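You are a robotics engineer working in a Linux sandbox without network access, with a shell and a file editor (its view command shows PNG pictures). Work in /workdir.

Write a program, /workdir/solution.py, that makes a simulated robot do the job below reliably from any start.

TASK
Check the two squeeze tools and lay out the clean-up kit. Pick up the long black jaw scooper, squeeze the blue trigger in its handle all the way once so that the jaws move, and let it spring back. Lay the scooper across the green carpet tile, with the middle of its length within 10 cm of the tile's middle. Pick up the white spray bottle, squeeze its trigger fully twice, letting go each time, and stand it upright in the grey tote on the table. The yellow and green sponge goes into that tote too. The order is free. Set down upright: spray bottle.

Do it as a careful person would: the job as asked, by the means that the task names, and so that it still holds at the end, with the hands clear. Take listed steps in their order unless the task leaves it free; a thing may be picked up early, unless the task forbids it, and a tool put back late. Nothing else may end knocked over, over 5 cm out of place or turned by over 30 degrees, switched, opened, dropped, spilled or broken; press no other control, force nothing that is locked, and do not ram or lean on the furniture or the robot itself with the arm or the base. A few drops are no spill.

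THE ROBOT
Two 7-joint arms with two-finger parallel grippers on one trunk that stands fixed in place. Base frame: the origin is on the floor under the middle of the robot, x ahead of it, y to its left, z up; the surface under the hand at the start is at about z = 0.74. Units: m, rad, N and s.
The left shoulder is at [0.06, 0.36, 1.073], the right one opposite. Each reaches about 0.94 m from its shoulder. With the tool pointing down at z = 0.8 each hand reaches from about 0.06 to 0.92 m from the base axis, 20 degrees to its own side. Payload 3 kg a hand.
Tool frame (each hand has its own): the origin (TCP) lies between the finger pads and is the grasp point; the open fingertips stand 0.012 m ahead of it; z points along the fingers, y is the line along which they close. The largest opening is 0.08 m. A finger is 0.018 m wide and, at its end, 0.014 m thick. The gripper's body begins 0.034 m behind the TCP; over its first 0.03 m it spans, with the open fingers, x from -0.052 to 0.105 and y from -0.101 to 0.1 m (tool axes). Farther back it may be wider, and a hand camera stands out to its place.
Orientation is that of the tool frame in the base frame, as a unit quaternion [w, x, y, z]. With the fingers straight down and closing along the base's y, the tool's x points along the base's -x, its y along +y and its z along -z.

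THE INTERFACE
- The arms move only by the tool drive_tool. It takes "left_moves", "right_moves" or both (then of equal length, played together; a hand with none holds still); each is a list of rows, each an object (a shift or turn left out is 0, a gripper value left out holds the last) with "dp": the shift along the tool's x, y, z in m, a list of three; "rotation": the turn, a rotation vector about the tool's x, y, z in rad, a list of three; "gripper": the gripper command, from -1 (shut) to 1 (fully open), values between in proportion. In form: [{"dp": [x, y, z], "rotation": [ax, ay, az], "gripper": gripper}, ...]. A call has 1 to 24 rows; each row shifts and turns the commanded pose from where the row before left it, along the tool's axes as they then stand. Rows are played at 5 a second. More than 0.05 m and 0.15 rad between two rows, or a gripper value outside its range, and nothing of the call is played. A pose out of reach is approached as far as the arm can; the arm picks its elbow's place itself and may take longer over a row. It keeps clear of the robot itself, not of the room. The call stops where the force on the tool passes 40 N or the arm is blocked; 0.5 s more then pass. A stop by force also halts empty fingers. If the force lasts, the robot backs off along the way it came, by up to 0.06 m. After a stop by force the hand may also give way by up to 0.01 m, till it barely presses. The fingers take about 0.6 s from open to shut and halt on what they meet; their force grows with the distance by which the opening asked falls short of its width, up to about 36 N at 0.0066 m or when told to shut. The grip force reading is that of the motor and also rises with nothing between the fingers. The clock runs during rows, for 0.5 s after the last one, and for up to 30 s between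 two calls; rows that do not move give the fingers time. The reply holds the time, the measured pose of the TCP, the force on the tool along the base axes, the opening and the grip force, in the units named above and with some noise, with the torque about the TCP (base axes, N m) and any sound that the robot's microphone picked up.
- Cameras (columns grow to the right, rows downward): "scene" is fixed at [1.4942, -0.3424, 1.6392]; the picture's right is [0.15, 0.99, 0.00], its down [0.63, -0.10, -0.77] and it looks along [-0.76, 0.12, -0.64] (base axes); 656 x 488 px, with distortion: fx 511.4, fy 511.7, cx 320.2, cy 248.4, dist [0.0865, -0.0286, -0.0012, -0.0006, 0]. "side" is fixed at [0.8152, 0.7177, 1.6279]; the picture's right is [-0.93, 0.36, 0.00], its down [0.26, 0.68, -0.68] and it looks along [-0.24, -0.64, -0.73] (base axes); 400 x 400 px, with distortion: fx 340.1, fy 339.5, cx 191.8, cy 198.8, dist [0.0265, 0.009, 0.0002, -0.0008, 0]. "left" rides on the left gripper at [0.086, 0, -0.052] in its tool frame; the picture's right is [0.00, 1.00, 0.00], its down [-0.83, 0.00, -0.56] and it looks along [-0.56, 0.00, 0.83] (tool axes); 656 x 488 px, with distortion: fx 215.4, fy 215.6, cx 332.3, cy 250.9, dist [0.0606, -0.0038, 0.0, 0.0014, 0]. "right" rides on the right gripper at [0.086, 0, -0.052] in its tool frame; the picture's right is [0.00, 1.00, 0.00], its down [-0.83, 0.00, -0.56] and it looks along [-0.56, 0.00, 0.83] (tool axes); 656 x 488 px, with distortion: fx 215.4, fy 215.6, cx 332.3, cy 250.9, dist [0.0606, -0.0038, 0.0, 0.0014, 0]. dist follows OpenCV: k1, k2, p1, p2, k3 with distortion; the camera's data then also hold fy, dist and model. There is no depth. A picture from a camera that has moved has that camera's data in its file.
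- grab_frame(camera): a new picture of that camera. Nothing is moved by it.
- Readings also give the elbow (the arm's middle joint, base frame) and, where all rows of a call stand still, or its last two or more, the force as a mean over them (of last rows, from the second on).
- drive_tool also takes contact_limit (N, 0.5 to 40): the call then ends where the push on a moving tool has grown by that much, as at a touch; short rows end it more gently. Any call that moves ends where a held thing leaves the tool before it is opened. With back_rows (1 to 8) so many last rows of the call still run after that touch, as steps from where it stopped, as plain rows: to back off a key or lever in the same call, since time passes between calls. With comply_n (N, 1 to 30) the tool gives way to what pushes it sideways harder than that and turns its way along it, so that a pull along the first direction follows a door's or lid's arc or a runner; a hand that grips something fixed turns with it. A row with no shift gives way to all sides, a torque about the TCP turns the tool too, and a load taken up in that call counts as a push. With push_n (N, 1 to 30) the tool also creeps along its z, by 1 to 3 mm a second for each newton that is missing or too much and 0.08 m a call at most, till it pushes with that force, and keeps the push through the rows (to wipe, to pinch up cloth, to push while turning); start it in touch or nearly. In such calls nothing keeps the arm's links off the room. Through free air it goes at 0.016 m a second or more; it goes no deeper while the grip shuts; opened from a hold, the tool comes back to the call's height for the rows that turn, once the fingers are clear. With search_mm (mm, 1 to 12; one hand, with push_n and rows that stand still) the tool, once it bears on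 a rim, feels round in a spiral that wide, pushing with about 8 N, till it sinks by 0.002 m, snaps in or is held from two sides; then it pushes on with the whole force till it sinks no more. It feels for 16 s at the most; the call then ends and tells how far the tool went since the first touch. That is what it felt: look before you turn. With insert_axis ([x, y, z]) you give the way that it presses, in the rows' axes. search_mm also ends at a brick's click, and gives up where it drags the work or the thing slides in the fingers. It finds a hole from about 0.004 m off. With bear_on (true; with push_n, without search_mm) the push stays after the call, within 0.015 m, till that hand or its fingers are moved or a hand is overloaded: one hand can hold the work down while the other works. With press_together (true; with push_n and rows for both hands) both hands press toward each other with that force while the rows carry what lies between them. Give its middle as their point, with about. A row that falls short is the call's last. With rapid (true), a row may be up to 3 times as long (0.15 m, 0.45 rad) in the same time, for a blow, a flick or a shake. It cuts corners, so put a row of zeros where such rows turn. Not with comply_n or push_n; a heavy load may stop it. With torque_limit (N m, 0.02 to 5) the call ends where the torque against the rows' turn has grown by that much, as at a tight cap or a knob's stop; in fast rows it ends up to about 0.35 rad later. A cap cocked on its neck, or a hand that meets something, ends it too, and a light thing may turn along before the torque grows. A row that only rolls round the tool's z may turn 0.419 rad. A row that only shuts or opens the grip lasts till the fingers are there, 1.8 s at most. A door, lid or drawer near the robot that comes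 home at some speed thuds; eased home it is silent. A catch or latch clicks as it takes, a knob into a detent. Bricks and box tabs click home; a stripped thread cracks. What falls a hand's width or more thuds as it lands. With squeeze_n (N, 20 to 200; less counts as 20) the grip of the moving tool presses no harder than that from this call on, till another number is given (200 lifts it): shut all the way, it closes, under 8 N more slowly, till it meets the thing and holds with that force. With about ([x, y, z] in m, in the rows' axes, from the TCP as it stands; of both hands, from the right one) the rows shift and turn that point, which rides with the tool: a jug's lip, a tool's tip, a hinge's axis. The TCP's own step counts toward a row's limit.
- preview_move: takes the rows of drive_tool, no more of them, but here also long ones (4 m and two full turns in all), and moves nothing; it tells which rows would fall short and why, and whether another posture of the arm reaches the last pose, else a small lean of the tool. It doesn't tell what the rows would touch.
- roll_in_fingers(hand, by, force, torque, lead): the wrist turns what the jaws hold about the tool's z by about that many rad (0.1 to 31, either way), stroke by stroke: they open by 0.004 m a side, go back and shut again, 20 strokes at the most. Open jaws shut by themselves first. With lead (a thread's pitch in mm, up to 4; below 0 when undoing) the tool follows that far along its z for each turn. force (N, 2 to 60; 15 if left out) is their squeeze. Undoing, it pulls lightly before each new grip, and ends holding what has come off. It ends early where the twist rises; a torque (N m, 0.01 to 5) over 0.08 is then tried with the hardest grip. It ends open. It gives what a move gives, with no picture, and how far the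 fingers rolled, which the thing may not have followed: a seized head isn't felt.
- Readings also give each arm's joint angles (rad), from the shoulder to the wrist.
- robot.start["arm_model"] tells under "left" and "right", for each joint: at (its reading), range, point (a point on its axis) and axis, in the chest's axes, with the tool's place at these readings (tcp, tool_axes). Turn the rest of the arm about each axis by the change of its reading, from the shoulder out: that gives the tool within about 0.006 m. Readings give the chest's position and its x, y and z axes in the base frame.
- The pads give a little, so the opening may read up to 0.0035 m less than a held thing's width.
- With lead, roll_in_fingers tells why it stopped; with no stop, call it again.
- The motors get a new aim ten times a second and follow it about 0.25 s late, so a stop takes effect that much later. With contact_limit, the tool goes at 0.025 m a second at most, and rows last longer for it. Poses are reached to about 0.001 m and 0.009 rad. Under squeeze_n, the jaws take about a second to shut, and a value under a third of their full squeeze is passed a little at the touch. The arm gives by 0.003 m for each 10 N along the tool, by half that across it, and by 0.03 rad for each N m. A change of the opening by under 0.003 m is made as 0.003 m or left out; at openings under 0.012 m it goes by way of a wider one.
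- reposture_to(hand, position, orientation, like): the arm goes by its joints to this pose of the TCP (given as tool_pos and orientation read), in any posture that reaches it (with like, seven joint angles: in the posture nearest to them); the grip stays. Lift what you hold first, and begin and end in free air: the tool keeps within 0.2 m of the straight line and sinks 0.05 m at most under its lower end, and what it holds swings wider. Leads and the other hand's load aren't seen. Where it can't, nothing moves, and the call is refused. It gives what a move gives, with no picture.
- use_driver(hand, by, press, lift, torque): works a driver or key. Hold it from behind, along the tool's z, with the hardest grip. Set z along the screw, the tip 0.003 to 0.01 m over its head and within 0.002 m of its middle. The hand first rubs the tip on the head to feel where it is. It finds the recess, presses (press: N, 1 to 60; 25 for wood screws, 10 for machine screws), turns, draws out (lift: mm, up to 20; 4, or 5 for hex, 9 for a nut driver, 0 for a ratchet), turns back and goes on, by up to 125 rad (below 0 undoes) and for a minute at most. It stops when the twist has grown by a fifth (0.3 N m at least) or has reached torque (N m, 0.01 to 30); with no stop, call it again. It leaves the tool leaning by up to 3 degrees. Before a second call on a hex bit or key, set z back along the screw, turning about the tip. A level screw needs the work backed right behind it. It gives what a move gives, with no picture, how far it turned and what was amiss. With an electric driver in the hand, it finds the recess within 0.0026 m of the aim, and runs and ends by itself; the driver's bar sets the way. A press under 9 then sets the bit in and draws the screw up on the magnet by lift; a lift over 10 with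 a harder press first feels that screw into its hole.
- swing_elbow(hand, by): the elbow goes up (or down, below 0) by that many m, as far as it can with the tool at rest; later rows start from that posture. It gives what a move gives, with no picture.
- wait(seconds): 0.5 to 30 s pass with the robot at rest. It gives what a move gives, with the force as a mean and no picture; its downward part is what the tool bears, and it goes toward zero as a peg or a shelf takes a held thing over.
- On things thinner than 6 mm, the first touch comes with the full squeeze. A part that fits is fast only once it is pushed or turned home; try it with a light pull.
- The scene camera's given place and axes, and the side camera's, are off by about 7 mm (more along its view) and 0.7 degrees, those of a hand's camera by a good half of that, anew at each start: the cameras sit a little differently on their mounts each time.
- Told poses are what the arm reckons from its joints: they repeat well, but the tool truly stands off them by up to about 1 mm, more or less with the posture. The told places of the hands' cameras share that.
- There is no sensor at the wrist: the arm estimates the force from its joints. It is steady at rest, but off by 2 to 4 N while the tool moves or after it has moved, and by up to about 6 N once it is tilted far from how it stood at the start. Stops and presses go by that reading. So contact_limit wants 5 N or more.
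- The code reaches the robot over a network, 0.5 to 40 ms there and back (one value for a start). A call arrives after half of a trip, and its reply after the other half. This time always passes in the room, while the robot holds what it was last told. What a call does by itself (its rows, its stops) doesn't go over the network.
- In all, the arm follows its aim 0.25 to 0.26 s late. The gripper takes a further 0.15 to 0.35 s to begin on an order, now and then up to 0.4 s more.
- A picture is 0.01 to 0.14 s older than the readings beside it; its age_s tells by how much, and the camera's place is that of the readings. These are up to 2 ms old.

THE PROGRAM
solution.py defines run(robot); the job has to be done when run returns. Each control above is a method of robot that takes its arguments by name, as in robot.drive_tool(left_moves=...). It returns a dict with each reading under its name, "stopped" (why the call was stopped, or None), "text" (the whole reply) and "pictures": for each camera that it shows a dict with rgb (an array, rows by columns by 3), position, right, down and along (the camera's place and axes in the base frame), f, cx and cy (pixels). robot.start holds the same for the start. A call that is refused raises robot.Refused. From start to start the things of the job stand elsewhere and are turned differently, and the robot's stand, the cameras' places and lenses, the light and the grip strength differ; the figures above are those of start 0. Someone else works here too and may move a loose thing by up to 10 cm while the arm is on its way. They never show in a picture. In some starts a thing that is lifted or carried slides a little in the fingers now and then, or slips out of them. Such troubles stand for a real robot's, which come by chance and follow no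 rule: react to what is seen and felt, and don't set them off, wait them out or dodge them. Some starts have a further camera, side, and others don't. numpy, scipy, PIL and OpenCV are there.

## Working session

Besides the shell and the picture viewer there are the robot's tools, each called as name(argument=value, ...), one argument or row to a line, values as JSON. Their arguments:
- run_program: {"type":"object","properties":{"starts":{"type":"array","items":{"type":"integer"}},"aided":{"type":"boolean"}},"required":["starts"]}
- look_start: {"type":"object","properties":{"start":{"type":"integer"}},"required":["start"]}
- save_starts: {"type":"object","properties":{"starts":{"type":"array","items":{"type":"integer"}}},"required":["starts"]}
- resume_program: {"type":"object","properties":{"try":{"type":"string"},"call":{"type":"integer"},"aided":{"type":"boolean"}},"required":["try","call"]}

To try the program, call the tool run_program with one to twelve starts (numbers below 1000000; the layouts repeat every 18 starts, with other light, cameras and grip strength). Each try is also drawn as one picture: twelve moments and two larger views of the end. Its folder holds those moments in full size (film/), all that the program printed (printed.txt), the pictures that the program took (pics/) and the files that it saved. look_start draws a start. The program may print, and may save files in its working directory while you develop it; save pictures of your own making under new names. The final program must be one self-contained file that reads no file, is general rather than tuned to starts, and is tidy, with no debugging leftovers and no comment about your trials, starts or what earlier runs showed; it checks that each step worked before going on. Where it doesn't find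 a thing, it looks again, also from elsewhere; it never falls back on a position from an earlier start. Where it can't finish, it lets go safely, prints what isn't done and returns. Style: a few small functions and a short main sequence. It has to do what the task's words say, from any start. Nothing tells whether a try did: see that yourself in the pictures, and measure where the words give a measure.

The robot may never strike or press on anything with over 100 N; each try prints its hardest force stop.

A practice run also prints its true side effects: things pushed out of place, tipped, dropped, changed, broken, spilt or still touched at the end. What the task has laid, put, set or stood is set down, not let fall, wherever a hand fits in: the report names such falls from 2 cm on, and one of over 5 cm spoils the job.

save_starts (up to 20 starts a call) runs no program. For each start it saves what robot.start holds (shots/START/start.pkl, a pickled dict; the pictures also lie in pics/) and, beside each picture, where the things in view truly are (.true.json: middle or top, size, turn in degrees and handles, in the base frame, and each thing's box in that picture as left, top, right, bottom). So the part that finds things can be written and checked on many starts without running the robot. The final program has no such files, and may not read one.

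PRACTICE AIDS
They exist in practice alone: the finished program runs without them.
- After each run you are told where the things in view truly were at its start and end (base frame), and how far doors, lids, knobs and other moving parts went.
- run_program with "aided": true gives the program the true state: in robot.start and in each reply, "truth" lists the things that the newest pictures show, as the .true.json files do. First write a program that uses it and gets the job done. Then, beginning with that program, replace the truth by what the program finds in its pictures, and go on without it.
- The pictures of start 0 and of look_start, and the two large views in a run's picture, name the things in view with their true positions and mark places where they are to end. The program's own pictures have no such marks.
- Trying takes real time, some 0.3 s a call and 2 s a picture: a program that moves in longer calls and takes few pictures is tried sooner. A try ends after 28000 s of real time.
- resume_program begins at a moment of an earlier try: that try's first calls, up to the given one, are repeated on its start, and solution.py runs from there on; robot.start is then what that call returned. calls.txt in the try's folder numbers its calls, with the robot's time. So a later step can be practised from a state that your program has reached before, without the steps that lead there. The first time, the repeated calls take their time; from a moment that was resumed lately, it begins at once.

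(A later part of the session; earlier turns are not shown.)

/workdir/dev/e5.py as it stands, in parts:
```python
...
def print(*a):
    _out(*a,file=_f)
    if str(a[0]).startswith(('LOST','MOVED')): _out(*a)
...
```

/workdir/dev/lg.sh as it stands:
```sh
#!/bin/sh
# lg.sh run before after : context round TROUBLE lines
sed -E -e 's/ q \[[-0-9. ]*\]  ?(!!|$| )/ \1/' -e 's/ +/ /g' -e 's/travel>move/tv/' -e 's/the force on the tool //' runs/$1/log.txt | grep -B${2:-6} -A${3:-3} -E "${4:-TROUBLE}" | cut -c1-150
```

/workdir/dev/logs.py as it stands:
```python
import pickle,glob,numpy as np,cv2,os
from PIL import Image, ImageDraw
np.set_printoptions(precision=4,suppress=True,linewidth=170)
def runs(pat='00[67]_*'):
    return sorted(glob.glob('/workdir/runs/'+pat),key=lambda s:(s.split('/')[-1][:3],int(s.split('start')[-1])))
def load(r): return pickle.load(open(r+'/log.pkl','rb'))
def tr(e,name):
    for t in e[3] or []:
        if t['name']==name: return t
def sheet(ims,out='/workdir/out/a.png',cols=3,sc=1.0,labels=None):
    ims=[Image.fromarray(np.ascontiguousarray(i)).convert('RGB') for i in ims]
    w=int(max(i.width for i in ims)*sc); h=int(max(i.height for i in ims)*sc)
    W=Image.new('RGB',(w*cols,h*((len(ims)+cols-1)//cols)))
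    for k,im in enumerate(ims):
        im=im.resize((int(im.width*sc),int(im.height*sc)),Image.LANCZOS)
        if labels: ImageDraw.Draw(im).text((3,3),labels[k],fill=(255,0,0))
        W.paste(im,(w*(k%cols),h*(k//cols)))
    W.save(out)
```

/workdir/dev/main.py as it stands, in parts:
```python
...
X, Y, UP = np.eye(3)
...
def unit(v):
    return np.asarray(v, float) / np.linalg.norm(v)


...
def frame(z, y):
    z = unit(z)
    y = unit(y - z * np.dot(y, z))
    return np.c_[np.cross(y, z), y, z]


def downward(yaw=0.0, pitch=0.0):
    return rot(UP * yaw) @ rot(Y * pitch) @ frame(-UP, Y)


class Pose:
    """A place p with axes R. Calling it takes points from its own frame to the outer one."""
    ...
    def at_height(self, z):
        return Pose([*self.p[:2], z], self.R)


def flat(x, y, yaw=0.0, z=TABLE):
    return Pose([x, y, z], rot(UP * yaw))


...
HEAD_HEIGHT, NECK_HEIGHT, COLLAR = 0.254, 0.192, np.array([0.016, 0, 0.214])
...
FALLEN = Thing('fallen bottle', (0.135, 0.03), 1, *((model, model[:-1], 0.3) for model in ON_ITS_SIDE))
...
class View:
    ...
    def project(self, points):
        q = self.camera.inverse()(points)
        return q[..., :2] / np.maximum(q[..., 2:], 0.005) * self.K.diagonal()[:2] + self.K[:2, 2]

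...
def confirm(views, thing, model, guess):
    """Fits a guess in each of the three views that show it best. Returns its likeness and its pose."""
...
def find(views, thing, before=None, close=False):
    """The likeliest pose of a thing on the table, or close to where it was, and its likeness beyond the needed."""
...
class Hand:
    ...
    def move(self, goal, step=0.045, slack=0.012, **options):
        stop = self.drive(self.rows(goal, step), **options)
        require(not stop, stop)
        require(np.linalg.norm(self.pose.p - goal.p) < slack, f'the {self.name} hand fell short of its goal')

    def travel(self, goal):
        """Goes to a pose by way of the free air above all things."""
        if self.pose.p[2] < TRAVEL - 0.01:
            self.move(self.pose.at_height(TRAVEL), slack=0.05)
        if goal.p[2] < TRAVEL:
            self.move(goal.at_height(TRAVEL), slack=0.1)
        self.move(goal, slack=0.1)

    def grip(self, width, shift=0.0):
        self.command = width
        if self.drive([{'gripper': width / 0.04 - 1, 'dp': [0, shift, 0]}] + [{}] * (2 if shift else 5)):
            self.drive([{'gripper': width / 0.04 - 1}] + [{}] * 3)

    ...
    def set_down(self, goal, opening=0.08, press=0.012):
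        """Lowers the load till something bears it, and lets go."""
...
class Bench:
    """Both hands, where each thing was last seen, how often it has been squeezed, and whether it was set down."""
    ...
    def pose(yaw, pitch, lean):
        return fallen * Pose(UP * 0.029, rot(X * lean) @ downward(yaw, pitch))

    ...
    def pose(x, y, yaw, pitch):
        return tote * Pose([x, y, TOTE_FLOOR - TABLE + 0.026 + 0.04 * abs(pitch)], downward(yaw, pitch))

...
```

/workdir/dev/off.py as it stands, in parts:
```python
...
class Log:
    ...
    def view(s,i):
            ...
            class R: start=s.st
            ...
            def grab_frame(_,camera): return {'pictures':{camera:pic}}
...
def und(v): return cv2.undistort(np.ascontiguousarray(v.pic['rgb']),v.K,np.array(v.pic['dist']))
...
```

run_program(
  starts=[0,1,2,4],
)

```text
start 0: the program ran to its end; ended at 611 s after 294 calls; force stops 0; side effects: spray tipped; spray was dropped, not set down; picture: runs/012_start0/film.png
truly, at the start (base frame, m): sponge middle [0.563, 0.385, 0.756]; grey tote middle [0.815, 0.101, 0.83], turned -174.0 degrees; jaw scooper middle [0.685, -0.443, 0.782], turned 2.0 degrees; scooper trigger middle [0.686, -0.464, 0.784], slid to -0.0 (shut 0.0, open 0.034); carpet tile middle [0.457, -0.558, 0.742], turned -94.0 degrees; spray bottle middle [0.493, 0.131, 0.875], turned 14.0 degrees; spray bottle trigger middle [0.457, 0.123, 0.965], turned to -0.0 degrees (shut 0.0, open 20.0); rack box top [0.815, 0.101, 0.744], turned -174.0 degrees
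truly, at the end (base frame, m): sponge middle [0.563, 0.385, 0.756]; grey tote middle [0.815, 0.101, 0.83], turned -174.0 degrees; jaw scooper middle [0.684, -0.443, 0.782], turned 2.0 degrees; scooper trigger middle [0.686, -0.464, 0.784], slid to -0.0 (shut 0.0, open 0.034); carpet tile middle [0.457, -0.558, 0.742], turned -94.0 degrees; spray bottle middle [0.831, -0.189, 0.774], turned -114.0 degrees; spray bottle trigger middle [0.927, -0.192, 0.759], turned to -0.0 degrees (shut 0.0, open 20.0); rack box top [0.815, 0.101, 0.744], turned -174.0 degrees; bottle cap middle [0.628, 0.68, 0.955], turned -82.0 degrees; crumpled paper towel middle [0.458, 0.623, 0.787], its own corners [[0.404, 0.683, 0.741], [0.434, 0.558, 0.74], [0.551, 0.59, 0.766], [0.507, 0.693, 0.759]], 29% lying open; drink bottle middle [0.628, 0.68, 0.85], turned -82.0 degrees
truly, parts that move: scooper trigger slides from 0 (shut) to 34 (open) mm: -0 at the start, -0 to -0 on the way, -0 at the end; spray bottle trigger turns from 0 (shut) to 20 (open) degrees: -0 at the start, -0 to 20 on the way, -0 at the end
Trouble: injected drop
Trouble: the left hand fell short of its goal
Trouble: the left hand fell short of its goal
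Trouble: the left hand fell short of its goal
Trouble: the left hand fell short of its goal
Trouble: the left hand fell short of its goal
Trouble: the left hand fell short of its goal
Trouble: the left hand fell short of its goal
Trouble: the left hand fell short of its goal
Trouble: the left hand fell short of its goal
Trouble: the left hand fell short of its goal
Trouble: the left hand fell short of its goal
NOT DONE: the spray bottle has been squeezed twice and stands in the tote

start 1: the program ran to its end; ended at 717 s after 390 calls; force stops 0; side effects: spray tipped; spray was dropped, not set down; spray bottle was let fall 26 cm into its place; picture: runs/012_start1/film.png
truly, at the start (base frame, m): sponge middle [0.329, 0.117, 0.756]; grey tote middle [0.749, 0.112, 0.83], turned 168.0 degrees; jaw scooper middle [0.585, -0.393, 0.782], turned 2.0 degrees; scooper trigger middle [0.586, -0.414, 0.784], slid to -0.0 (shut 0.0, open 0.034); carpet tile middle [0.42, -0.4, 0.742], turned -90.0 degrees; spray bottle middle [0.464, -0.033, 0.875], turned -97.0 degrees; spray bottle trigger middle [0.469, 0.004, 0.965], turned to -0.0 degrees (shut 0.0, open 20.0); rack box top [0.749, 0.112, 0.744], turned 168.0 degrees
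truly, at the end (base frame, m): sponge middle [0.319, 0.137, 0.756]; grey tote middle [0.754, 0.111, 0.83], turned 168.0 degrees; jaw scooper middle [0.585, -0.393, 0.782], turned 2.0 degrees; scooper trigger middle [0.586, -0.414, 0.784], slid to -0.0 (shut 0.0, open 0.034); carpet tile middle [0.42, -0.4, 0.742], turned -90.0 degrees; spray bottle middle [0.471, 0.091, 0.767], turned 157.0 degrees; spray bottle trigger middle [0.54, 0.159, 0.765], turned to -0.0 degrees (shut 0.0, open 20.0); rack box top [0.754, 0.111, 0.744], turned 168.0 degrees; bottle cap middle [0.528, 0.73, 0.955], turned -82.0 degrees; front scooper jaw middle [0.598, -0.74, 0.864], turned to -0.0 degrees (shut 0.0, open 42.0); drink bottle middle [0.528, 0.73, 0.85], turned -82.0 degrees; crumpled paper towel middle [0.358, 0.674, 0.787], its own corners [[0.304, 0.733, 0.741], [0.334, 0.608, 0.74], [0.451, 0.64, 0.766], [0.407, 0.743, 0.759]], 29% lying open
truly, parts that move: scooper trigger slides from 0 (shut) to 34 (open) mm: -0 at the start, -0 to -0 on the way, -0 at the end; spray bottle trigger turns from 0 (shut) to 20 (open) degrees: -0 at the start, -0 to 20 on the way, -0 at the end; front scooper jaw turns from 0 (shut) to 42 (open) degrees: -0 at the start, -0 to -0 on the way, -0 at the end; kitchen scale tare button slides from 0 (shut) to 2 (open) mm: -0 at the start, -0 to -0 on the way, -0 at the end
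Trouble: injected drop
Trouble: the spray bottle is not to be seen
Trouble: the hand cannot get at the fallen bottle
Trouble: the hand cannot get at the fallen bottle
Trouble: the hand cannot get at the fallen bottle
Trouble: the hand cannot get at the fallen bottle
Trouble: the hand cannot get at the fallen bottle
Trouble: the hand cannot get at the fallen bottle
Trouble: the hand cannot get at the fallen bottle
Trouble: the hand cannot get at the fallen bottle
Trouble: the hand cannot get at the fallen bottle
Trouble: the hand cannot get at the fallen bottle
NOT DONE: the spray bottle has been squeezed twice and stands in the tote

start 2: the program ran to its end; ended at 204 s after 101 calls; force stops 0; side effects: none; picture: runs/012_start2/film.png
truly, at the start (base frame, m): sponge middle [0.395, 0.281, 0.756]; grey tote middle [0.848, 0.115, 0.83], turned -172.0 degrees; jaw scooper middle [0.585, -0.393, 0.782], turned 2.0 degrees; scooper trigger middle [0.586, -0.414, 0.784], slid to -0.0 (shut 0.0, open 0.034); carpet tile middle [0.42, -0.4, 0.742], turned -90.0 degrees; spray bottle middle [0.272, -0.021, 0.875], turned -78.0 degrees; spray bottle trigger middle [0.265, 0.015, 0.965], turned to -0.0 degrees (shut 0.0, open 20.0); rack box top [0.848, 0.115, 0.744], turned -172.0 degrees
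truly, at the end (base frame, m): sponge middle [0.395, 0.281, 0.756]; grey tote middle [0.848, 0.115, 0.83], turned -172.0 degrees; jaw scooper middle [0.586, -0.393, 0.782], turned 2.0 degrees; scooper trigger middle [0.587, -0.413, 0.784], slid to -0.0 (shut 0.0, open 0.034); carpet tile middle [0.42, -0.4, 0.742], turned -90.0 degrees; spray bottle middle [0.775, 0.172, 0.879], turned -172.0 degrees; spray bottle trigger middle [0.811, 0.176, 0.969], turned to -0.0 degrees (shut 0.0, open 20.0); rack box top [0.848, 0.115, 0.744], turned -172.0 degrees; drink bottle middle [0.528, 0.73, 0.85], turned -82.0 degrees; front scooper jaw middle [0.599, -0.74, 0.864], turned to -0.0 degrees (shut 0.0, open 42.0); crumpled paper towel middle [0.358, 0.674, 0.787], its own corners [[0.304, 0.733, 0.741], [0.334, 0.608, 0.74], [0.451, 0.64, 0.766], [0.407, 0.743, 0.759]], 29% lying open
truly, parts that move: scooper trigger slides from 0 (shut) to 34 (open) mm: -0 at the start, -0 to -0 on the way, -0 at the end; spray bottle trigger turns from 0 (shut) to 20 (open) degrees: -0 at the start, -0 to 20 on the way, -0 at the end; front scooper jaw turns from 0 (shut) to 42 (open) degrees: -0 at the start, -0 to -0 on the way, -0 at the end; kitchen scale tare button slides from 0 (shut) to 2 (open) mm: -0 at the start, -0 to -0 on the way, -0 at the end
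Trouble: injected drop
Done: the spray bottle has been squeezed twice and stands in the tote

start 4: the program ran to its end; ended at 194 s after 103 calls; force stops 0; side effects: none; picture: runs/012_start4/film.png
truly, at the start (base frame, m): sponge middle [0.401, 0.174, 0.756]; grey tote middle [0.75, 0.047, 0.83], turned 174.0 degrees; jaw scooper middle [0.635, -0.443, 0.782], turned 2.0 degrees; scooper trigger middle [0.636, -0.464, 0.784], slid to -0.0 (shut 0.0, open 0.034); carpet tile middle [0.47, -0.45, 0.742], turned -90.0 degrees; spray bottle middle [0.456, -0.051, 0.875], turned 140.0 degrees; spray bottle trigger middle [0.484, -0.074, 0.965], turned to -0.0 degrees (shut 0.0, open 20.0); rack box top [0.75, 0.047, 0.744], turned 174.0 degrees
truly, at the end (base frame, m): sponge middle [0.401, 0.174, 0.756]; grey tote middle [0.75, 0.047, 0.83], turned 174.0 degrees; jaw scooper middle [0.635, -0.443, 0.782], turned 2.0 degrees; scooper trigger middle [0.636, -0.464, 0.784], slid to -0.0 (shut 0.0, open 0.034); carpet tile middle [0.47, -0.45, 0.742], turned -90.0 degrees; spray bottle middle [0.684, 0.039, 0.879], turned 174.0 degrees; spray bottle trigger middle [0.72, 0.036, 0.969], turned to -0.0 degrees (shut 0.0, open 20.0); rack box top [0.75, 0.047, 0.744], turned 174.0 degrees; bottle cap middle [0.578, 0.68, 0.955], turned -82.0 degrees; crumpled paper towel middle [0.408, 0.624, 0.787], its own corners [[0.354, 0.683, 0.741], [0.384, 0.558, 0.74], [0.501, 0.59, 0.766], [0.457, 0.693, 0.759]], 29% lying open; drink bottle middle [0.578, 0.68, 0.85], turned -82.0 degrees
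truly, parts that move: scooper trigger slides from 0 (shut) to 34 (open) mm: -0 at the start, -0 to -0 on the way, -0 at the end; spray bottle trigger turns from 0 (shut) to 20 (open) degrees: -0 at the start, -0 to 20 on the way, -0 at the end; kitchen scale tare button slides from 0 (shut) to 2 (open) mm: -0 at the start, -0 to -0 on the way, -0 at the end
Trouble: injected drop
Done: the spray bottle has been squeezed twice and stands in the tote
```

```bash
cd /workdir && dev/lg.sh 012_start0 0 0 'find (fal|spray)|TROUBLE|INJ|raise' | grep -v '^--' | head -30| cut -c1-120;  dev/lg.sh 012_start1 0 0 'find (fal|spray)|TROUBLE|INJ|raise' | grep -v '^--' | head -30| cut -c1-120; cd dev; cat > t_v3.py <<'E'
from off import *
ims=[]
for r,ids in (('012_start0',(-5,-3,-2)),('012_start1',(-6,-3,-2))):
    a=Log(r); ims+=[und(a.view(len(a.L)+i)) for i in ids]
sheet(ims)
E
python t_v3.py
```

```text
 31.1 find spray bottle [0.496 0.132] 13 margin 0.05 q 0.35 other 0.13
 31.1 find fallen bottle [ 0.372 -0.632] -173 margin -0.12 q 0.18 other 0.16
 43.9 find spray bottle [0.495 0.131] 15 moved 0.002 margin 0.20 q 0.40 other 0.10
 101.5 INJECT drop at 0.15
 105.1 TROUBLE injected drop
 132.0 find spray bottle [ 0.404 -0.398] 90 margin -0.09 q 0.21 other 0.10
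 132.0 find fallen bottle [ 0.872 -0.21 ] -22 margin 0.05 q 0.35 other 0.21
 144.5 #75 l do_bottle>raise_bottle>approach>tv [ 0.775 -0.043 1.117] w0.0801 g0 F [ 2 -1 -1] 
 145.4 #76 l do_bottle>raise_bottle>approach>tv [ 0.775 -0.043 1.119] w0.0801 g0 F [ 0 -2 1] 
 145.4 TROUBLE the left hand fell short of its goal
 175.8 find spray bottle [ 0.409 -0.327] 90 margin -0.17 q 0.13 other 0.11
 175.8 find fallen bottle [ 0.873 -0.21 ] -25 moved 0.001 margin 0.06 q 0.32 other 0.17
 186.6 #95 l do_bottle>raise_bottle>approach>tv [ 0.774 -0.039 1.12 ] w0.0801 g0 F [-1 0 -1] 
 187.3 #96 l do_bottle>raise_bottle>approach>tv [ 0.774 -0.039 1.119] w0.0801 g0 F [ 0 -1 0] 
 187.3 TROUBLE the left hand fell short of its goal
 217.7 find spray bottle [ 0.392 -0.421] 90 margin -0.10 q 0.20 other 0.13
 217.7 find fallen bottle [ 0.875 -0.209] -24 moved 0.003 margin 0.11 q 0.37 other 0.16
 229.2 #115 l do_bottle>raise_bottle>approach>tv [ 0.774 -0.039 1.123] w0.0801 g0 F [0 1 0] 
 230.1 #116 l do_bottle>raise_bottle>approach>tv [ 0.774 -0.039 1.122] w0.0801 g0 F [0 0 0] 
 230.1 TROUBLE the left hand fell short of its goal
 261.0 find spray bottle [ 0.405 -0.397] 91 margin -0.08 q 0.22 other 0.16
 261.0 find fallen bottle [ 0.872 -0.211] -23 moved 0.004 margin 0.09 q 0.36 other 0.15
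 273.8 #135 l do_bottle>raise_bottle>approach>tv [ 0.772 -0.046 1.123] w0.0801 g0 F [1 0 1] 
 274.5 #136 l do_bottle>raise_bottle>approach>tv [ 0.772 -0.046 1.121] w0.0801 g0 F [1 1 0] 
 274.5 TROUBLE the left hand fell short of its goal
 306.7 find spray bottle [ 0.38 -0.444] 90 margin -0.16 q 0.14 other 0.13
 306.7 find fallen bottle [ 0.872 -0.212] -24 moved 0.000 margin 0.06 q 0.32 other 0.17
 319.1 #155 l do_bottle>raise_bottle>approach>tv [ 0.772 -0.043 1.124] w0.0801 g0 F [0 0 0] 
 319.8 #156 l do_bottle>raise_bottle>approach>tv [ 0.773 -0.042 1.124] w0.0801 g0 F [-2 0 1] 
 319.8 TROUBLE the left hand fell short of its goal
 31.9 find spray bottle [ 0.465 -0.037] -97 margin 0.07 q 0.37 other 0.17
 31.9 find fallen bottle [ 0.487 -0.513] -83 margin -0.13 q 0.17 other 0.12
 42.7 find spray bottle [ 0.464 -0.034] -98 moved 0.003 margin 0.24 q 0.48 other 0.18
 97.3 INJECT drop at 0.2
 100.9 TROUBLE injected drop
 133.5 find spray bottle [ 0.518 -0.45 ] -85 margin -0.12 q 0.18 other 0.11
 133.5 find fallen bottle [0.261 0.025] -174 margin 0.16 q 0.46 other 0.13
 142.5 #75 l do_bottle>raise_bottle>approach>tv [0.261 0.026 1.099] w0.0800 g0 F [ 1 -1 -1] 
 142.5 #76 pic 16 left do_bottle>raise_bottle>approach>look
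 142.5 find fallen bottle [0.265 0.022] -174 moved 0.005 margin 0.40 q 0.61 other 0.13
 143.6 #77 l do_bottle>raise_bottle>approach>tv [0.264 0.022 1.09 ] w0.0800 g0 F [0 0 0] 
 145.1 #78 l do_bottle>raise_bottle>approach>tv [0.266 0.022 0.93 ] w0.0800 g0 F [1 0 0] 
 145.1 #79 pic 17 left do_bottle>raise_bottle>approach>look
 145.1 find fallen bottle [0.265 0.025] -173 moved 0.003 margin 0.31 q 0.51 other 0.12
 147.6 #80 l do_bottle>raise_bottle>grip [0.265 0.022 0.93 ] w0.0480 g0 F [ 1 0 -1] 
 153.2 #81 l do_bottle>raise_bottle>take>take>move [0.265 0.025 0.804] w0.0480 g0 F [-1 1 0] 
 155.1 #82 l do_bottle>raise_bottle>take>take>move [0.264 0.025 0.768] w0.0480 g0 F [0 0 0] 
 157.2 #83 l do_bottle>raise_bottle>take>take>grip [0.264 0.025 0.768] w0.0304 g44 F [0 1 0] 
 160.7 #84 l do_bottle>raise_bottle>carry>carry>move [0.264 0.025 1.06 ] w0.0304 g44 F [ 0 0 -7] 
 166.6 #85 l do_bottle>raise_bottle>carry>carry>move [ 0.394 -0.128 1.063] w0.0304 g44 F [-1 1 -8] 
 168.6 #86 l do_bottle>raise_bottle>carry>carry>move [ 0.421 -0.16 1.063] w0.0304 g45 F [ 0 0 -7] 
 171.2 #87 l do_bottle>raise_bottle>carry>carry>move [ 0.419 -0.161 1.06 ] w0.0305 g44 F [-3 -2 -8] 
 175.9 #88 l do_bottle>raise_bottle>set_down>carry>carry>move [ 0.422 -0.161 0.962] w0.0305 g45 F [-2 0 -7] 
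 178.2 #89 l do_bottle>raise_bottle>set_down [ 0.42 -0.161 0.929] w0.0305 g44 F [-2 0 -5] !! changed by as much as was 
 179.1 #90 l do_bottle>raise_bottle>set_down [ 0.42 -0.161 0.929] w0.0305 g44 F [-2 0 -4] !! changed by as much as was 
 181.2 #91 l do_bottle>raise_bottle>set_down>grip [ 0.42 -0.161 0.929] w0.0476 g0 F [-3 -1 -2] 
 182.7 #92 l do_bottle>raise_bottle>move [ 0.352 -0.105 0.948] w0.0475 g0 F [-3 1 -9] 
 185.3 #93 l ottle>raise_bottle>survey>withdraw>withdraw>grip [ 0.352 -0.105 0.946] w0.0775 g0 F [-4 0 -8] 
 186.6 #94 l do_bottle>raise_bottle>survey>withdraw>withdraw [ 0.298 -0.063 0.963] w0.0776 g0 F [-3 0 -8] 
 187.9 #95 l do_bottle>raise_bottle>survey>withdraw>withdraw [ 0.3 -0.063 1.09 ] w0.0776 g0 F [-3 0 -8] 
```

View /workdir/out/a.png

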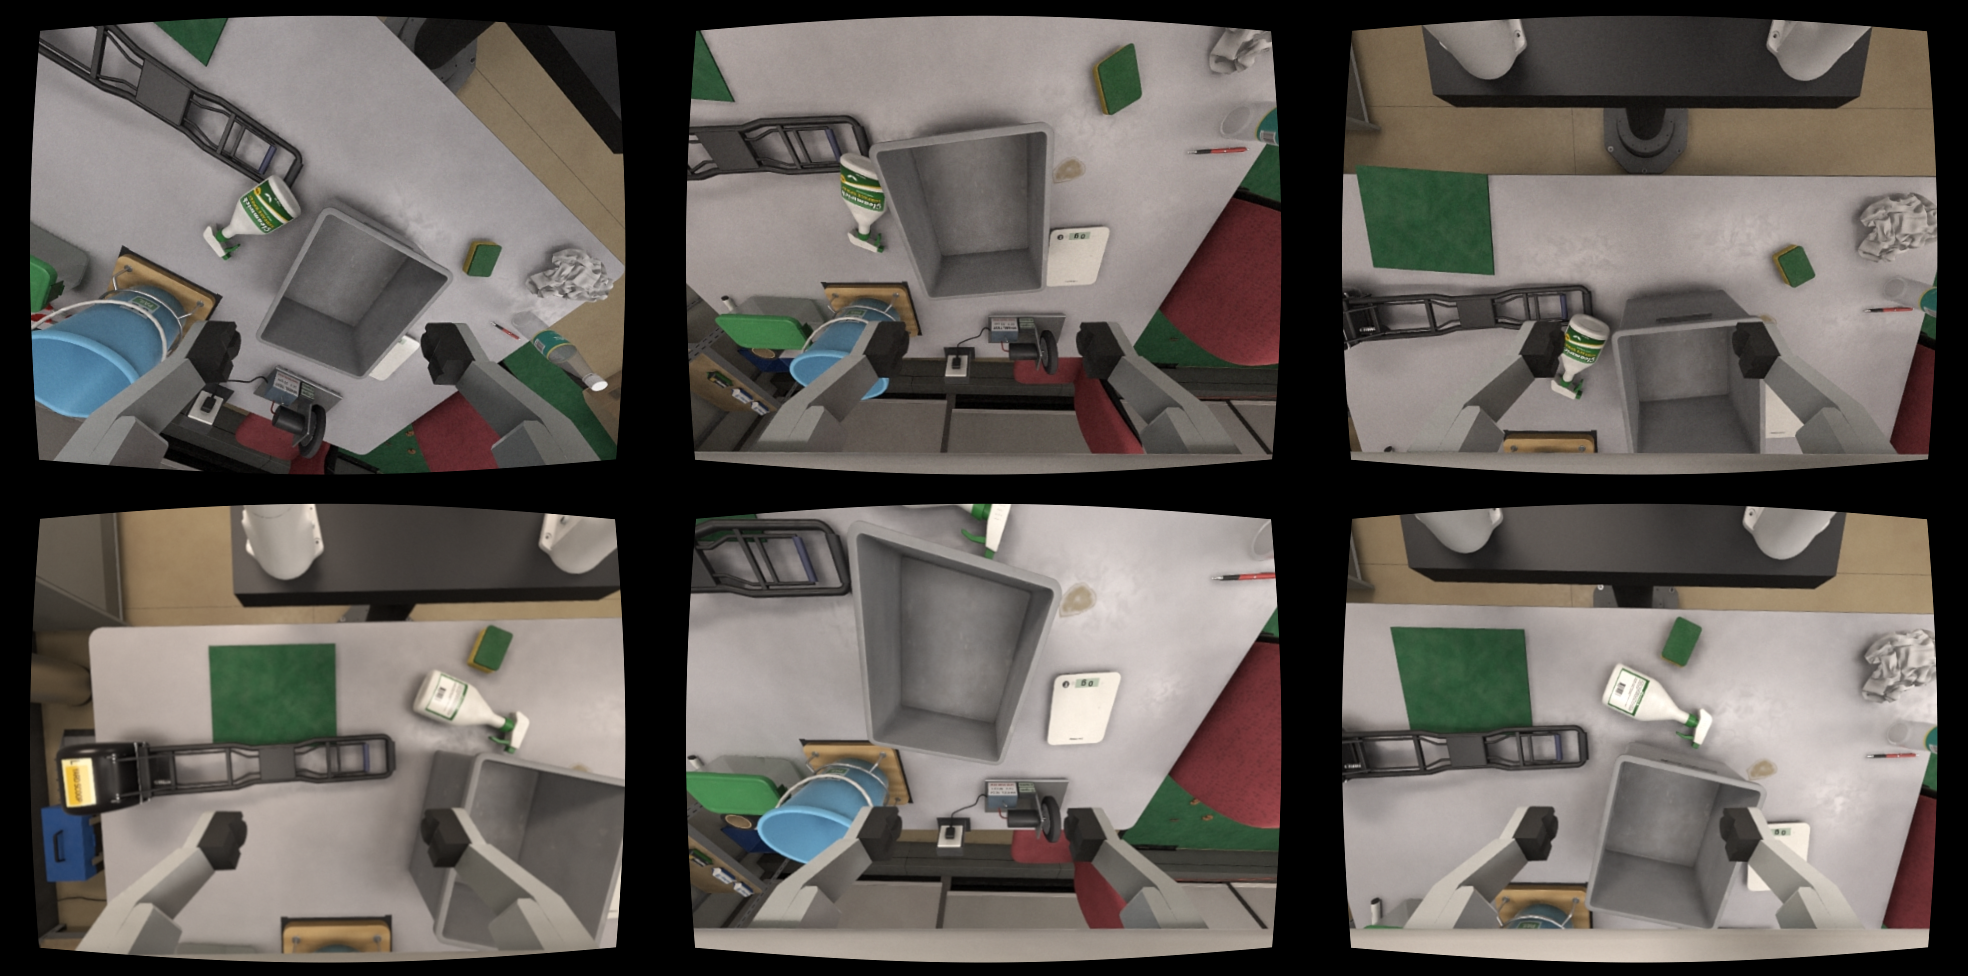

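```bash
cd /workdir && sed -n 82,94p runs/012_start1/calls.txt | cut -c1-150; cat > dev/e7.py <<'E'

def run(robot):
    b = Bench(robot); L, R = b.left, b.right; L.command = 0
    R.travel(Pose([0.47, -0.5, 1.09], downward()))
    R.move(Pose([0.55, -0.42, 0.98], frame([-0.4, 1, -0.8], -X)))
    def shot(): robot.grab_frame(camera='right'); robot.grab_frame(camera='scene'); robot.grab_frame(camera='left')
    shot()
    L.set_down(L.pose.at_height(0.932), opening=0.048)
    shot()
    L.move(L.pose * Pose([0, 0, -0.03]), 0.02)
    shot()
E
cat dev/main.py dev/e7.py dev/harness.py > solution.py
```

```text
82 155.1 s drive_tool
83 157.2 s drive_tool
84 160.7 s drive_tool
85 166.6 s drive_tool
86 168.6 s drive_tool
87 171.2 s drive_tool
88 175.9 s drive_tool
89 178.2 s drive_tool
90 179.1 s drive_tool
91 181.2 s drive_tool
92 182.7 s drive_tool
93 185.3 s drive_tool
94 186.6 s drive_tool
```

resume_program(
  try="012_start1",
  call=87,
)

```text
start 1: the program ran to its end; ended at 188 s after 16 calls; force stops 0; side effects: spray is still touched; spray trigger is still touched; picture: runs/013_start1/film.png
truly, at the start (base frame, m): sponge middle [0.329, 0.117, 0.756]; grey tote middle [0.749, 0.112, 0.83], turned 168.0 degrees; jaw scooper middle [0.585, -0.393, 0.782], turned 2.0 degrees; scooper trigger middle [0.586, -0.414, 0.784], slid to -0.0 (shut 0.0, open 0.034); carpet tile middle [0.42, -0.4, 0.742], turned -90.0 degrees; spray bottle middle [0.464, -0.033, 0.875], turned -97.0 degrees; spray bottle trigger middle [0.469, 0.004, 0.965], turned to -0.0 degrees (shut 0.0, open 20.0); rack box top [0.749, 0.112, 0.744], turned 168.0 degrees
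truly, at the end (base frame, m): sponge middle [0.331, 0.122, 0.756]; grey tote middle [0.749, 0.112, 0.83], turned 168.0 degrees; jaw scooper middle [0.585, -0.393, 0.782], turned 2.0 degrees; scooper trigger middle [0.586, -0.414, 0.784], slid to -0.0 (shut 0.0, open 0.034); carpet tile middle [0.42, -0.4, 0.742], turned -90.0 degrees; spray bottle middle [0.387, -0.157, 0.88], turned 46.0 degrees; spray bottle trigger middle [0.367, -0.172, 0.974], turned to -0.0 degrees (shut 0.0, open 20.0); rack box top [0.749, 0.112, 0.744], turned 168.0 degrees; front scooper jaw middle [0.598, -0.74, 0.864], turned to -0.0 degrees (shut 0.0, open 42.0); back scooper jaw middle [0.598, -0.749, 0.772], turned to -0.0 degrees (shut 0.0, open 42.0)
truly, parts that move: scooper trigger slides from 0 (shut) to 34 (open) mm: -0 at the start, -0 to -0 on the way, -0 at the end; spray bottle trigger turns from 0 (shut) to 20 (open) degrees: -0 at the start, -0 to 20 on the way, -0 at the end; front scooper jaw turns from 0 (shut) to 42 (open) degrees: -0 at the start, -0 to -0 on the way, -0 at the end; back scooper jaw turns from 0 (shut) to 42 (open) degrees: -0 at the start, -0 to -0 on the way, -0 at the end
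```

```bash
cd /workdir/dev && ../dev/lg.sh 013_start1 0 0 . 2>/dev/null; cd .. ; dev/lg.sh 013_start1 0 0 '#.* l ' | cut -c1-120; cd dev; cat > t_v4.py <<'E'
import pickle,sys
from logs import *
L=pickle.load(open('/workdir/runs/%s/log.pkl'%sys.argv[1],'rb'))
ids=[int(i) for i in sys.argv[2:]] or range(len(L))
sheet([L[i][2]['rgb'] for i in ids],sc=0.8)
E
python t_v4.py 013_start1
```

```text
 181.3 #6 l set_down>carry>move [ 0.421 -0.161 0.961] w0.0305 g44 F [-3 0 -8] 
 183.7 #7 l set_down [ 0.42 -0.162 0.93 ] w0.0305 g44 F [-4 0 -6] !! changed by as much as was 
 184.7 #8 l set_down [ 0.42 -0.162 0.93 ] w0.0305 g44 F [-5 0 -4] !! changed by as much as was 
 186.6 #9 l set_down>grip [ 0.42 -0.162 0.929] w0.0476 g0 F [-4 0 -3] 
--
 187.5 #13 l move [ 0.397 -0.144 0.936] w0.0475 g0 F [-2 0 -6] 
```

View /workdir/out/a.png

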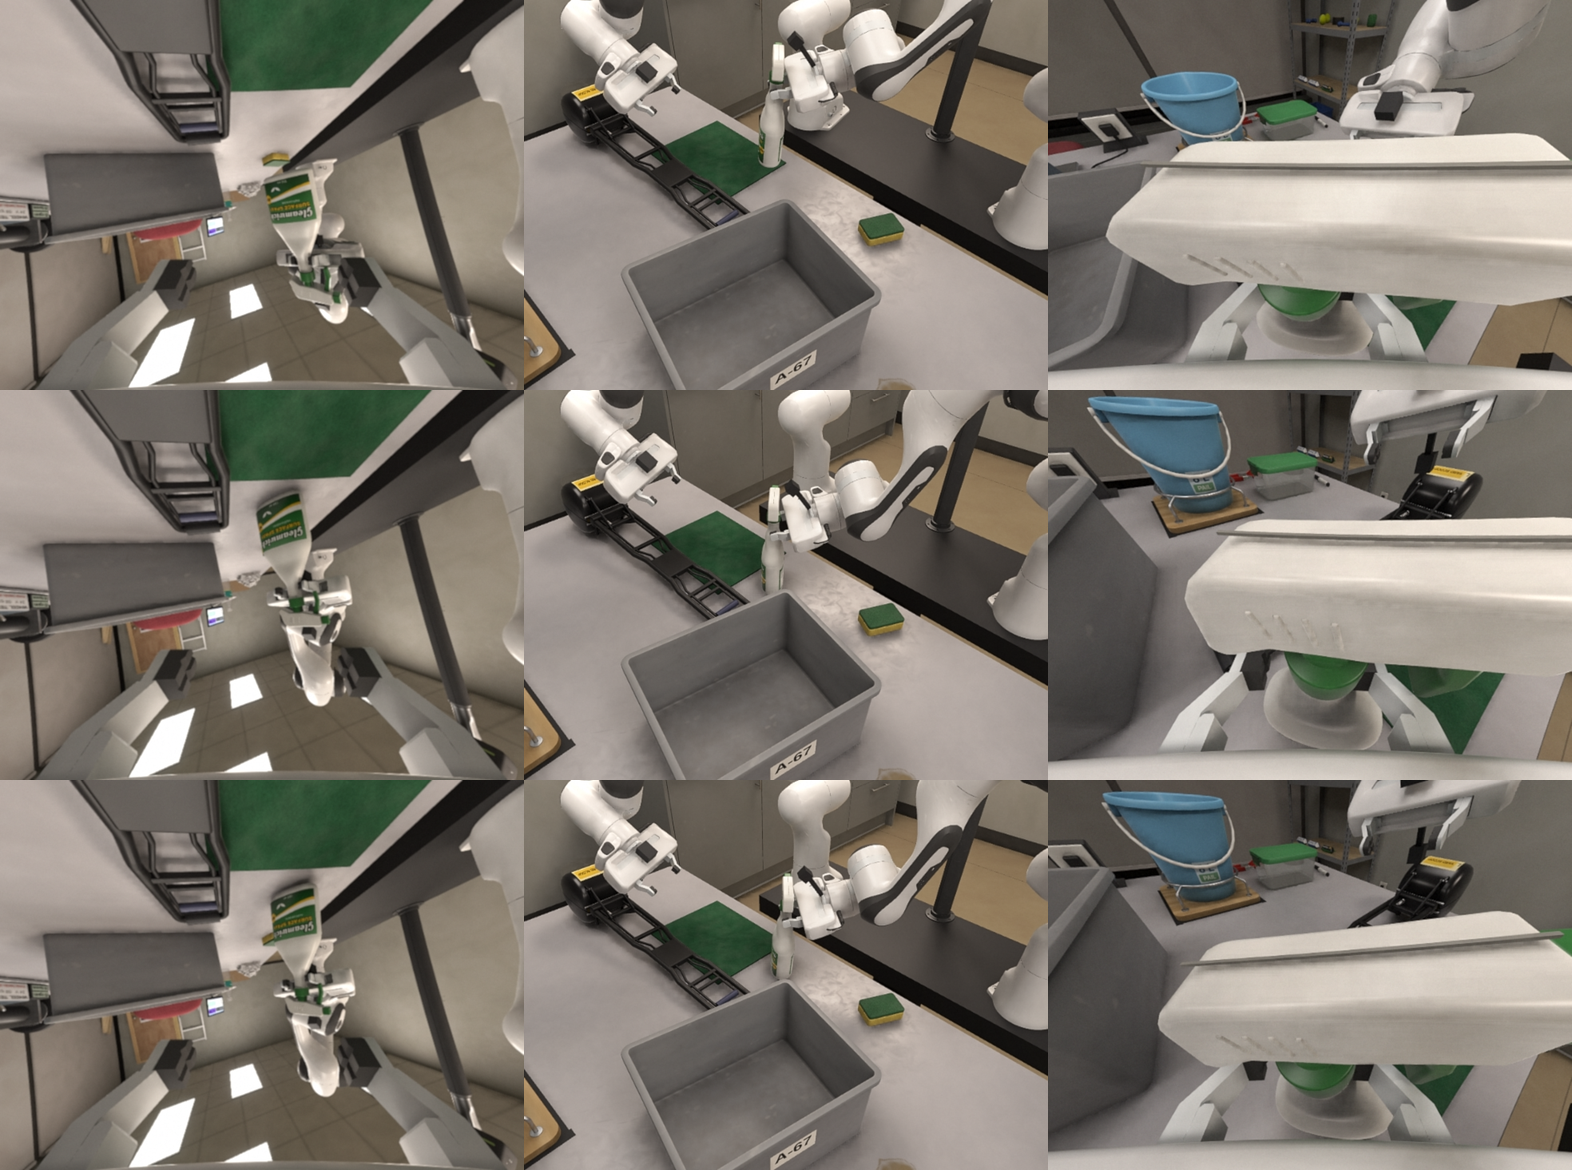

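```bash
cd /workdir/dev && cat > t_v5.py <<'E'
from off import *
a=Log('012_start1'); v=a.view(17); g,p=find([v],FALLEN,flat(.265,.025,np.radians(-173)),close=True)
k=[m.confirm([v],FALLEN,l[0],p)[0] for l in FALLEN.looks]; print(k); model=FALLEN.looks[int(np.argmax(k))][0]
im=und(v)
xs=np.arange(-.21,.10,.00025); ys=np.arange(-.08,.08,.00025)
grid=p(np.stack(np.meshgrid(xs,ys,[.029],indexing='xy'),-1)[:,:,0]); R=cv2.remap(im,np.float32(v.project(grid)),None,cv2.INTER_CUBIC)
for z in range(160,280,10):
    c=int((z/1000-NECK_HEIGHT+.21)/.00025); cv2.line(R,(c,0),(c,25),(255,0,0),1); cv2.putText(R,str(z),(c-12,40),0,.35,(255,0,0)); cv2.line(R,(c,310),(c,330),(255,0,0),1)
for y in range(-60,70,10):
    r=int((y/1000+.08)/.00025); cv2.line(R,(830,r),(850,r),(0,0,255),1); cv2.putText(R,str(y),(800,r),0,.35,(0,0,255))
cv2.imwrite('/workdir/out/a.png',R[...,::-1])
E
python t_v5.py
```

```text
[np.float32(0.23658225), np.float32(0.5235504)]
```

View /workdir/out/a.png

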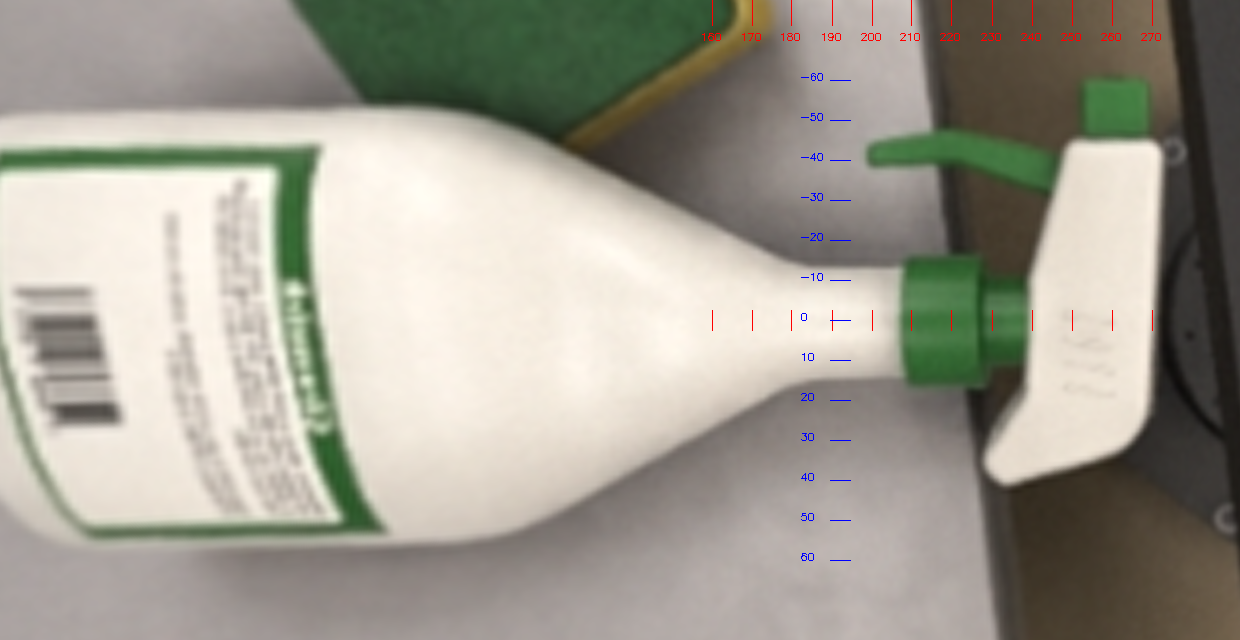

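```bash
cd /workdir && cat > dev/e7.py <<'E'

def run(robot):
    b = Bench(robot); L, R = b.left, b.right; L.command = 0
    def shot(): robot.grab_frame(camera='scene'); robot.grab_frame(camera='left')
    L.grip(0.04)
    L.move(L.pose + UP * -0.008, 0.005)
    shot()
    back = -unit(L.pose.R[:, 2] * [1, 1, 0])
    L.move(L.pose + 0.03 * back, 0.01)
    shot()
    L.move(L.pose + 0.06 * back, 0.01)
    shot()
E
cat dev/main.py dev/e7.py dev/harness.py > solution.py
```

```text
(no output)
```

resume_program(
  try="012_start1",
  call=90,
)

```text
start 1: the program ran to its end; ended at 185 s after 10 calls; force stops 0; side effects: spray is still touched; spray trigger is still touched; picture: runs/014_start1/film.png
truly, at the start (base frame, m): sponge middle [0.329, 0.117, 0.756]; grey tote middle [0.749, 0.112, 0.83], turned 168.0 degrees; jaw scooper middle [0.585, -0.393, 0.782], turned 2.0 degrees; scooper trigger middle [0.586, -0.414, 0.784], slid to -0.0 (shut 0.0, open 0.034); carpet tile middle [0.42, -0.4, 0.742], turned -90.0 degrees; spray bottle middle [0.464, -0.033, 0.875], turned -97.0 degrees; spray bottle trigger middle [0.469, 0.004, 0.965], turned to -0.0 degrees (shut 0.0, open 20.0); rack box top [0.749, 0.112, 0.744], turned 168.0 degrees
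truly, at the end (base frame, m): sponge middle [0.331, 0.122, 0.756]; grey tote middle [0.749, 0.112, 0.83], turned 168.0 degrees; jaw scooper middle [0.585, -0.393, 0.782], turned 2.0 degrees; scooper trigger middle [0.586, -0.414, 0.784], slid to -0.0 (shut 0.0, open 0.034); carpet tile middle [0.42, -0.4, 0.742], turned -90.0 degrees; spray bottle middle [0.356, -0.119, 0.875], turned 47.0 degrees; spray bottle trigger middle [0.311, -0.118, 0.961], turned to -0.0 degrees (shut 0.0, open 20.0); rack box top [0.749, 0.112, 0.744], turned 168.0 degrees; front scooper jaw middle [0.598, -0.74, 0.864], turned to -0.0 degrees (shut 0.0, open 42.0)
truly, parts that move: scooper trigger slides from 0 (shut) to 34 (open) mm: -0 at the start, -0 to -0 on the way, -0 at the end; spray bottle trigger turns from 0 (shut) to 20 (open) degrees: -0 at the start, -0 to -0 on the way, -0 at the end; front scooper jaw turns from 0 (shut) to 42 (open) degrees: -0 at the start, -0 to -0 on the way, -0 at the end
```

```bash
cd /workdir; dev/lg.sh 014_start1 0 0 '#.* l ' | cut -c1-120; cd dev; python t_v4.py 014_start1 0 2 4 1 3 5
```

```text
 181.0 #1 l grip [ 0.42 -0.16 0.929] w0.0406 g0 F [-3 -1 0] 
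 181.9 #2 l move [ 0.42 -0.161 0.924] w0.0408 g1 F [-6 -1 9] 
--
 183.3 #5 l move [ 0.397 -0.142 0.921] w0.0406 g0 F [-4 -1 0] 
--
 185.0 #8 l move [ 0.35 -0.104 0.921] w0.0405 g0 F [-2 -1 -4] 
```

View /workdir/out/a.png

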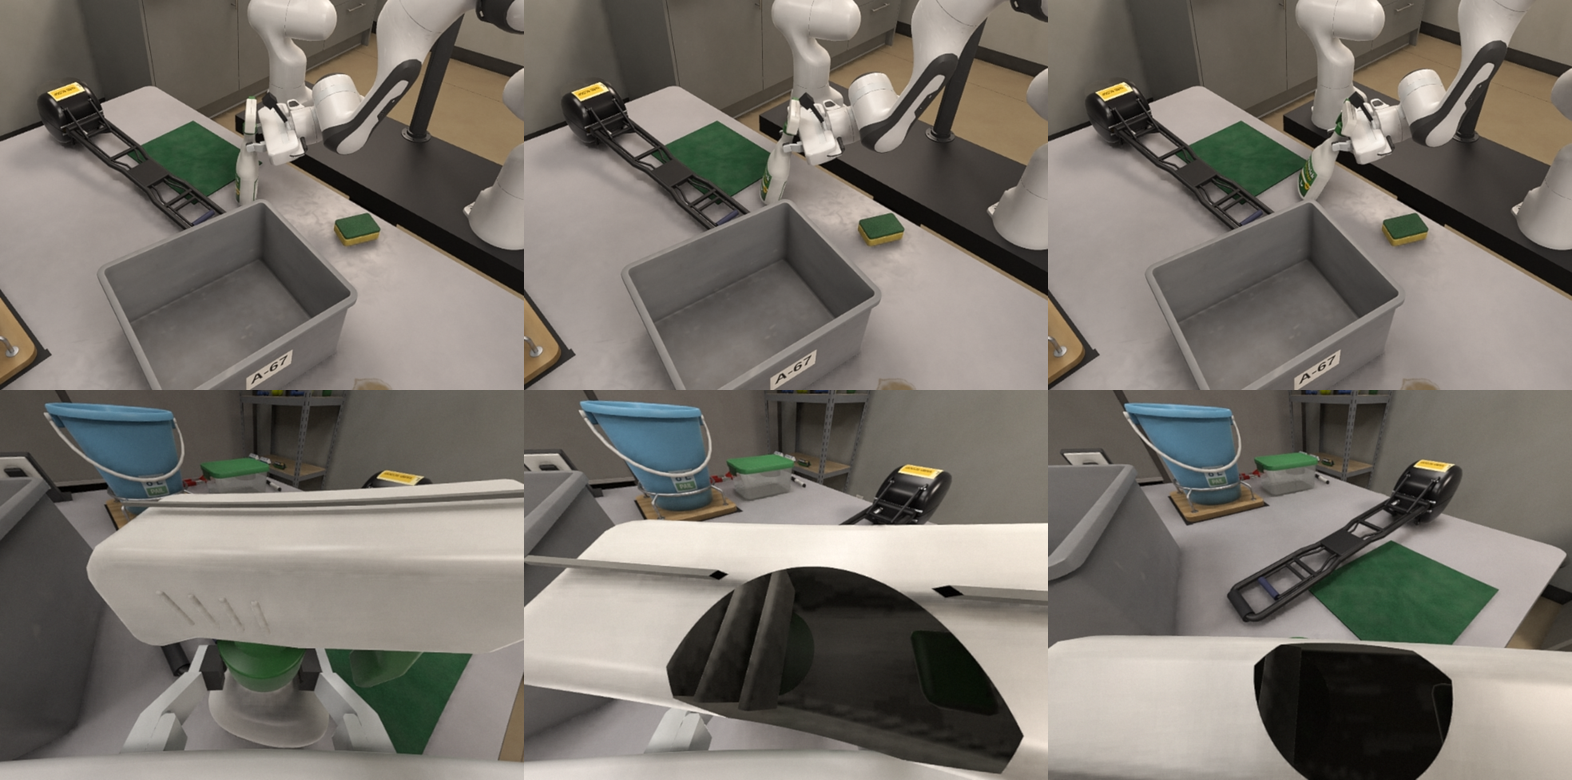

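```bash
cd /workdir && cat > dev/e7.py <<'E'

def run(robot):
    b = Bench(robot); L, R = b.left, b.right; L.command = 0
    def shot(): robot.grab_frame(camera='scene'); robot.grab_frame(camera='left')
    for width in (0.043, 0.055, 0.08):
        L.grip(width)
        L.move(L.pose + UP * -0.005, 0.005)
    shot()
    back = -unit(L.pose.R[:, 2] * [1, 1, 0])
    L.move(L.pose + 0.03 * back, 0.01)
    shot()
    L.move(L.pose + 0.06 * back, 0.01)
    shot()
E
cat dev/main.py dev/e7.py dev/harness.py > solution.py
```

```text
(no output)
```

resume_program(
  try="012_start1",
  call=90,
)

```text
start 1: the program ran to its end; ended at 192 s after 14 calls; force stops 0; side effects: none; picture: runs/015_start1/film.png
truly, at the start (base frame, m): sponge middle [0.329, 0.117, 0.756]; grey tote middle [0.749, 0.112, 0.83], turned 168.0 degrees; jaw scooper middle [0.585, -0.393, 0.782], turned 2.0 degrees; scooper trigger middle [0.586, -0.414, 0.784], slid to -0.0 (shut 0.0, open 0.034); carpet tile middle [0.42, -0.4, 0.742], turned -90.0 degrees; spray bottle middle [0.464, -0.033, 0.875], turned -97.0 degrees; spray bottle trigger middle [0.469, 0.004, 0.965], turned to -0.0 degrees (shut 0.0, open 20.0); rack box top [0.749, 0.112, 0.744], turned 168.0 degrees
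truly, at the end (base frame, m): sponge middle [0.331, 0.122, 0.756]; grey tote middle [0.749, 0.112, 0.83], turned 168.0 degrees; jaw scooper middle [0.585, -0.393, 0.782], turned 2.0 degrees; scooper trigger middle [0.586, -0.414, 0.784], slid to -0.0 (shut 0.0, open 0.034); carpet tile middle [0.42, -0.4, 0.742], turned -90.0 degrees; spray bottle middle [0.419, -0.176, 0.875], turned 42.0 degrees; spray bottle trigger middle [0.392, -0.201, 0.965], turned to -0.0 degrees (shut 0.0, open 20.0); rack box top [0.749, 0.112, 0.744], turned 168.0 degrees; front scooper jaw middle [0.598, -0.74, 0.864], turned to -0.0 degrees (shut 0.0, open 42.0)
truly, parts that move: scooper trigger slides from 0 (shut) to 34 (open) mm: -0 at the start, -0 to -0 on the way, -0 at the end; spray bottle trigger turns from 0 (shut) to 20 (open) degrees: -0 at the start, -0 to -0 on the way, -0 at the end; front scooper jaw turns from 0 (shut) to 42 (open) degrees: -0 at the start, -0 to -0 on the way, -0 at the end
```

```bash
cd /workdir; dev/lg.sh 015_start1 0 0 '#.* l ' | cut -c1-120; cd dev; python t_v4.py 015_start1 0 2 4 1 3 5
```

```text
 181.0 #1 l grip [ 0.42 -0.161 0.929] w0.0426 g0 F [-3 -1 -2] 
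 181.9 #2 l move [ 0.419 -0.161 0.926] w0.0428 g1 F [-4 -2 5] 
 184.4 #3 l grip [ 0.419 -0.161 0.926] w0.0547 g0 F [-3 0 1] 
 185.3 #4 l move [ 0.419 -0.161 0.922] w0.0550 g2 F [-5 -3 6] 
 187.9 #5 l grip [ 0.419 -0.161 0.922] w0.0799 g0 F [-3 0 1] 
 188.8 #6 l move [ 0.42 -0.16 0.915] w0.0799 g0 F [-3 -1 1] 
--
 189.9 #9 l move [ 0.397 -0.141 0.915] w0.0799 g0 F [-2 1 0] 
--
 191.8 #12 l move [ 0.349 -0.104 0.914] w0.0799 g0 F [-2 -1 0] 
```

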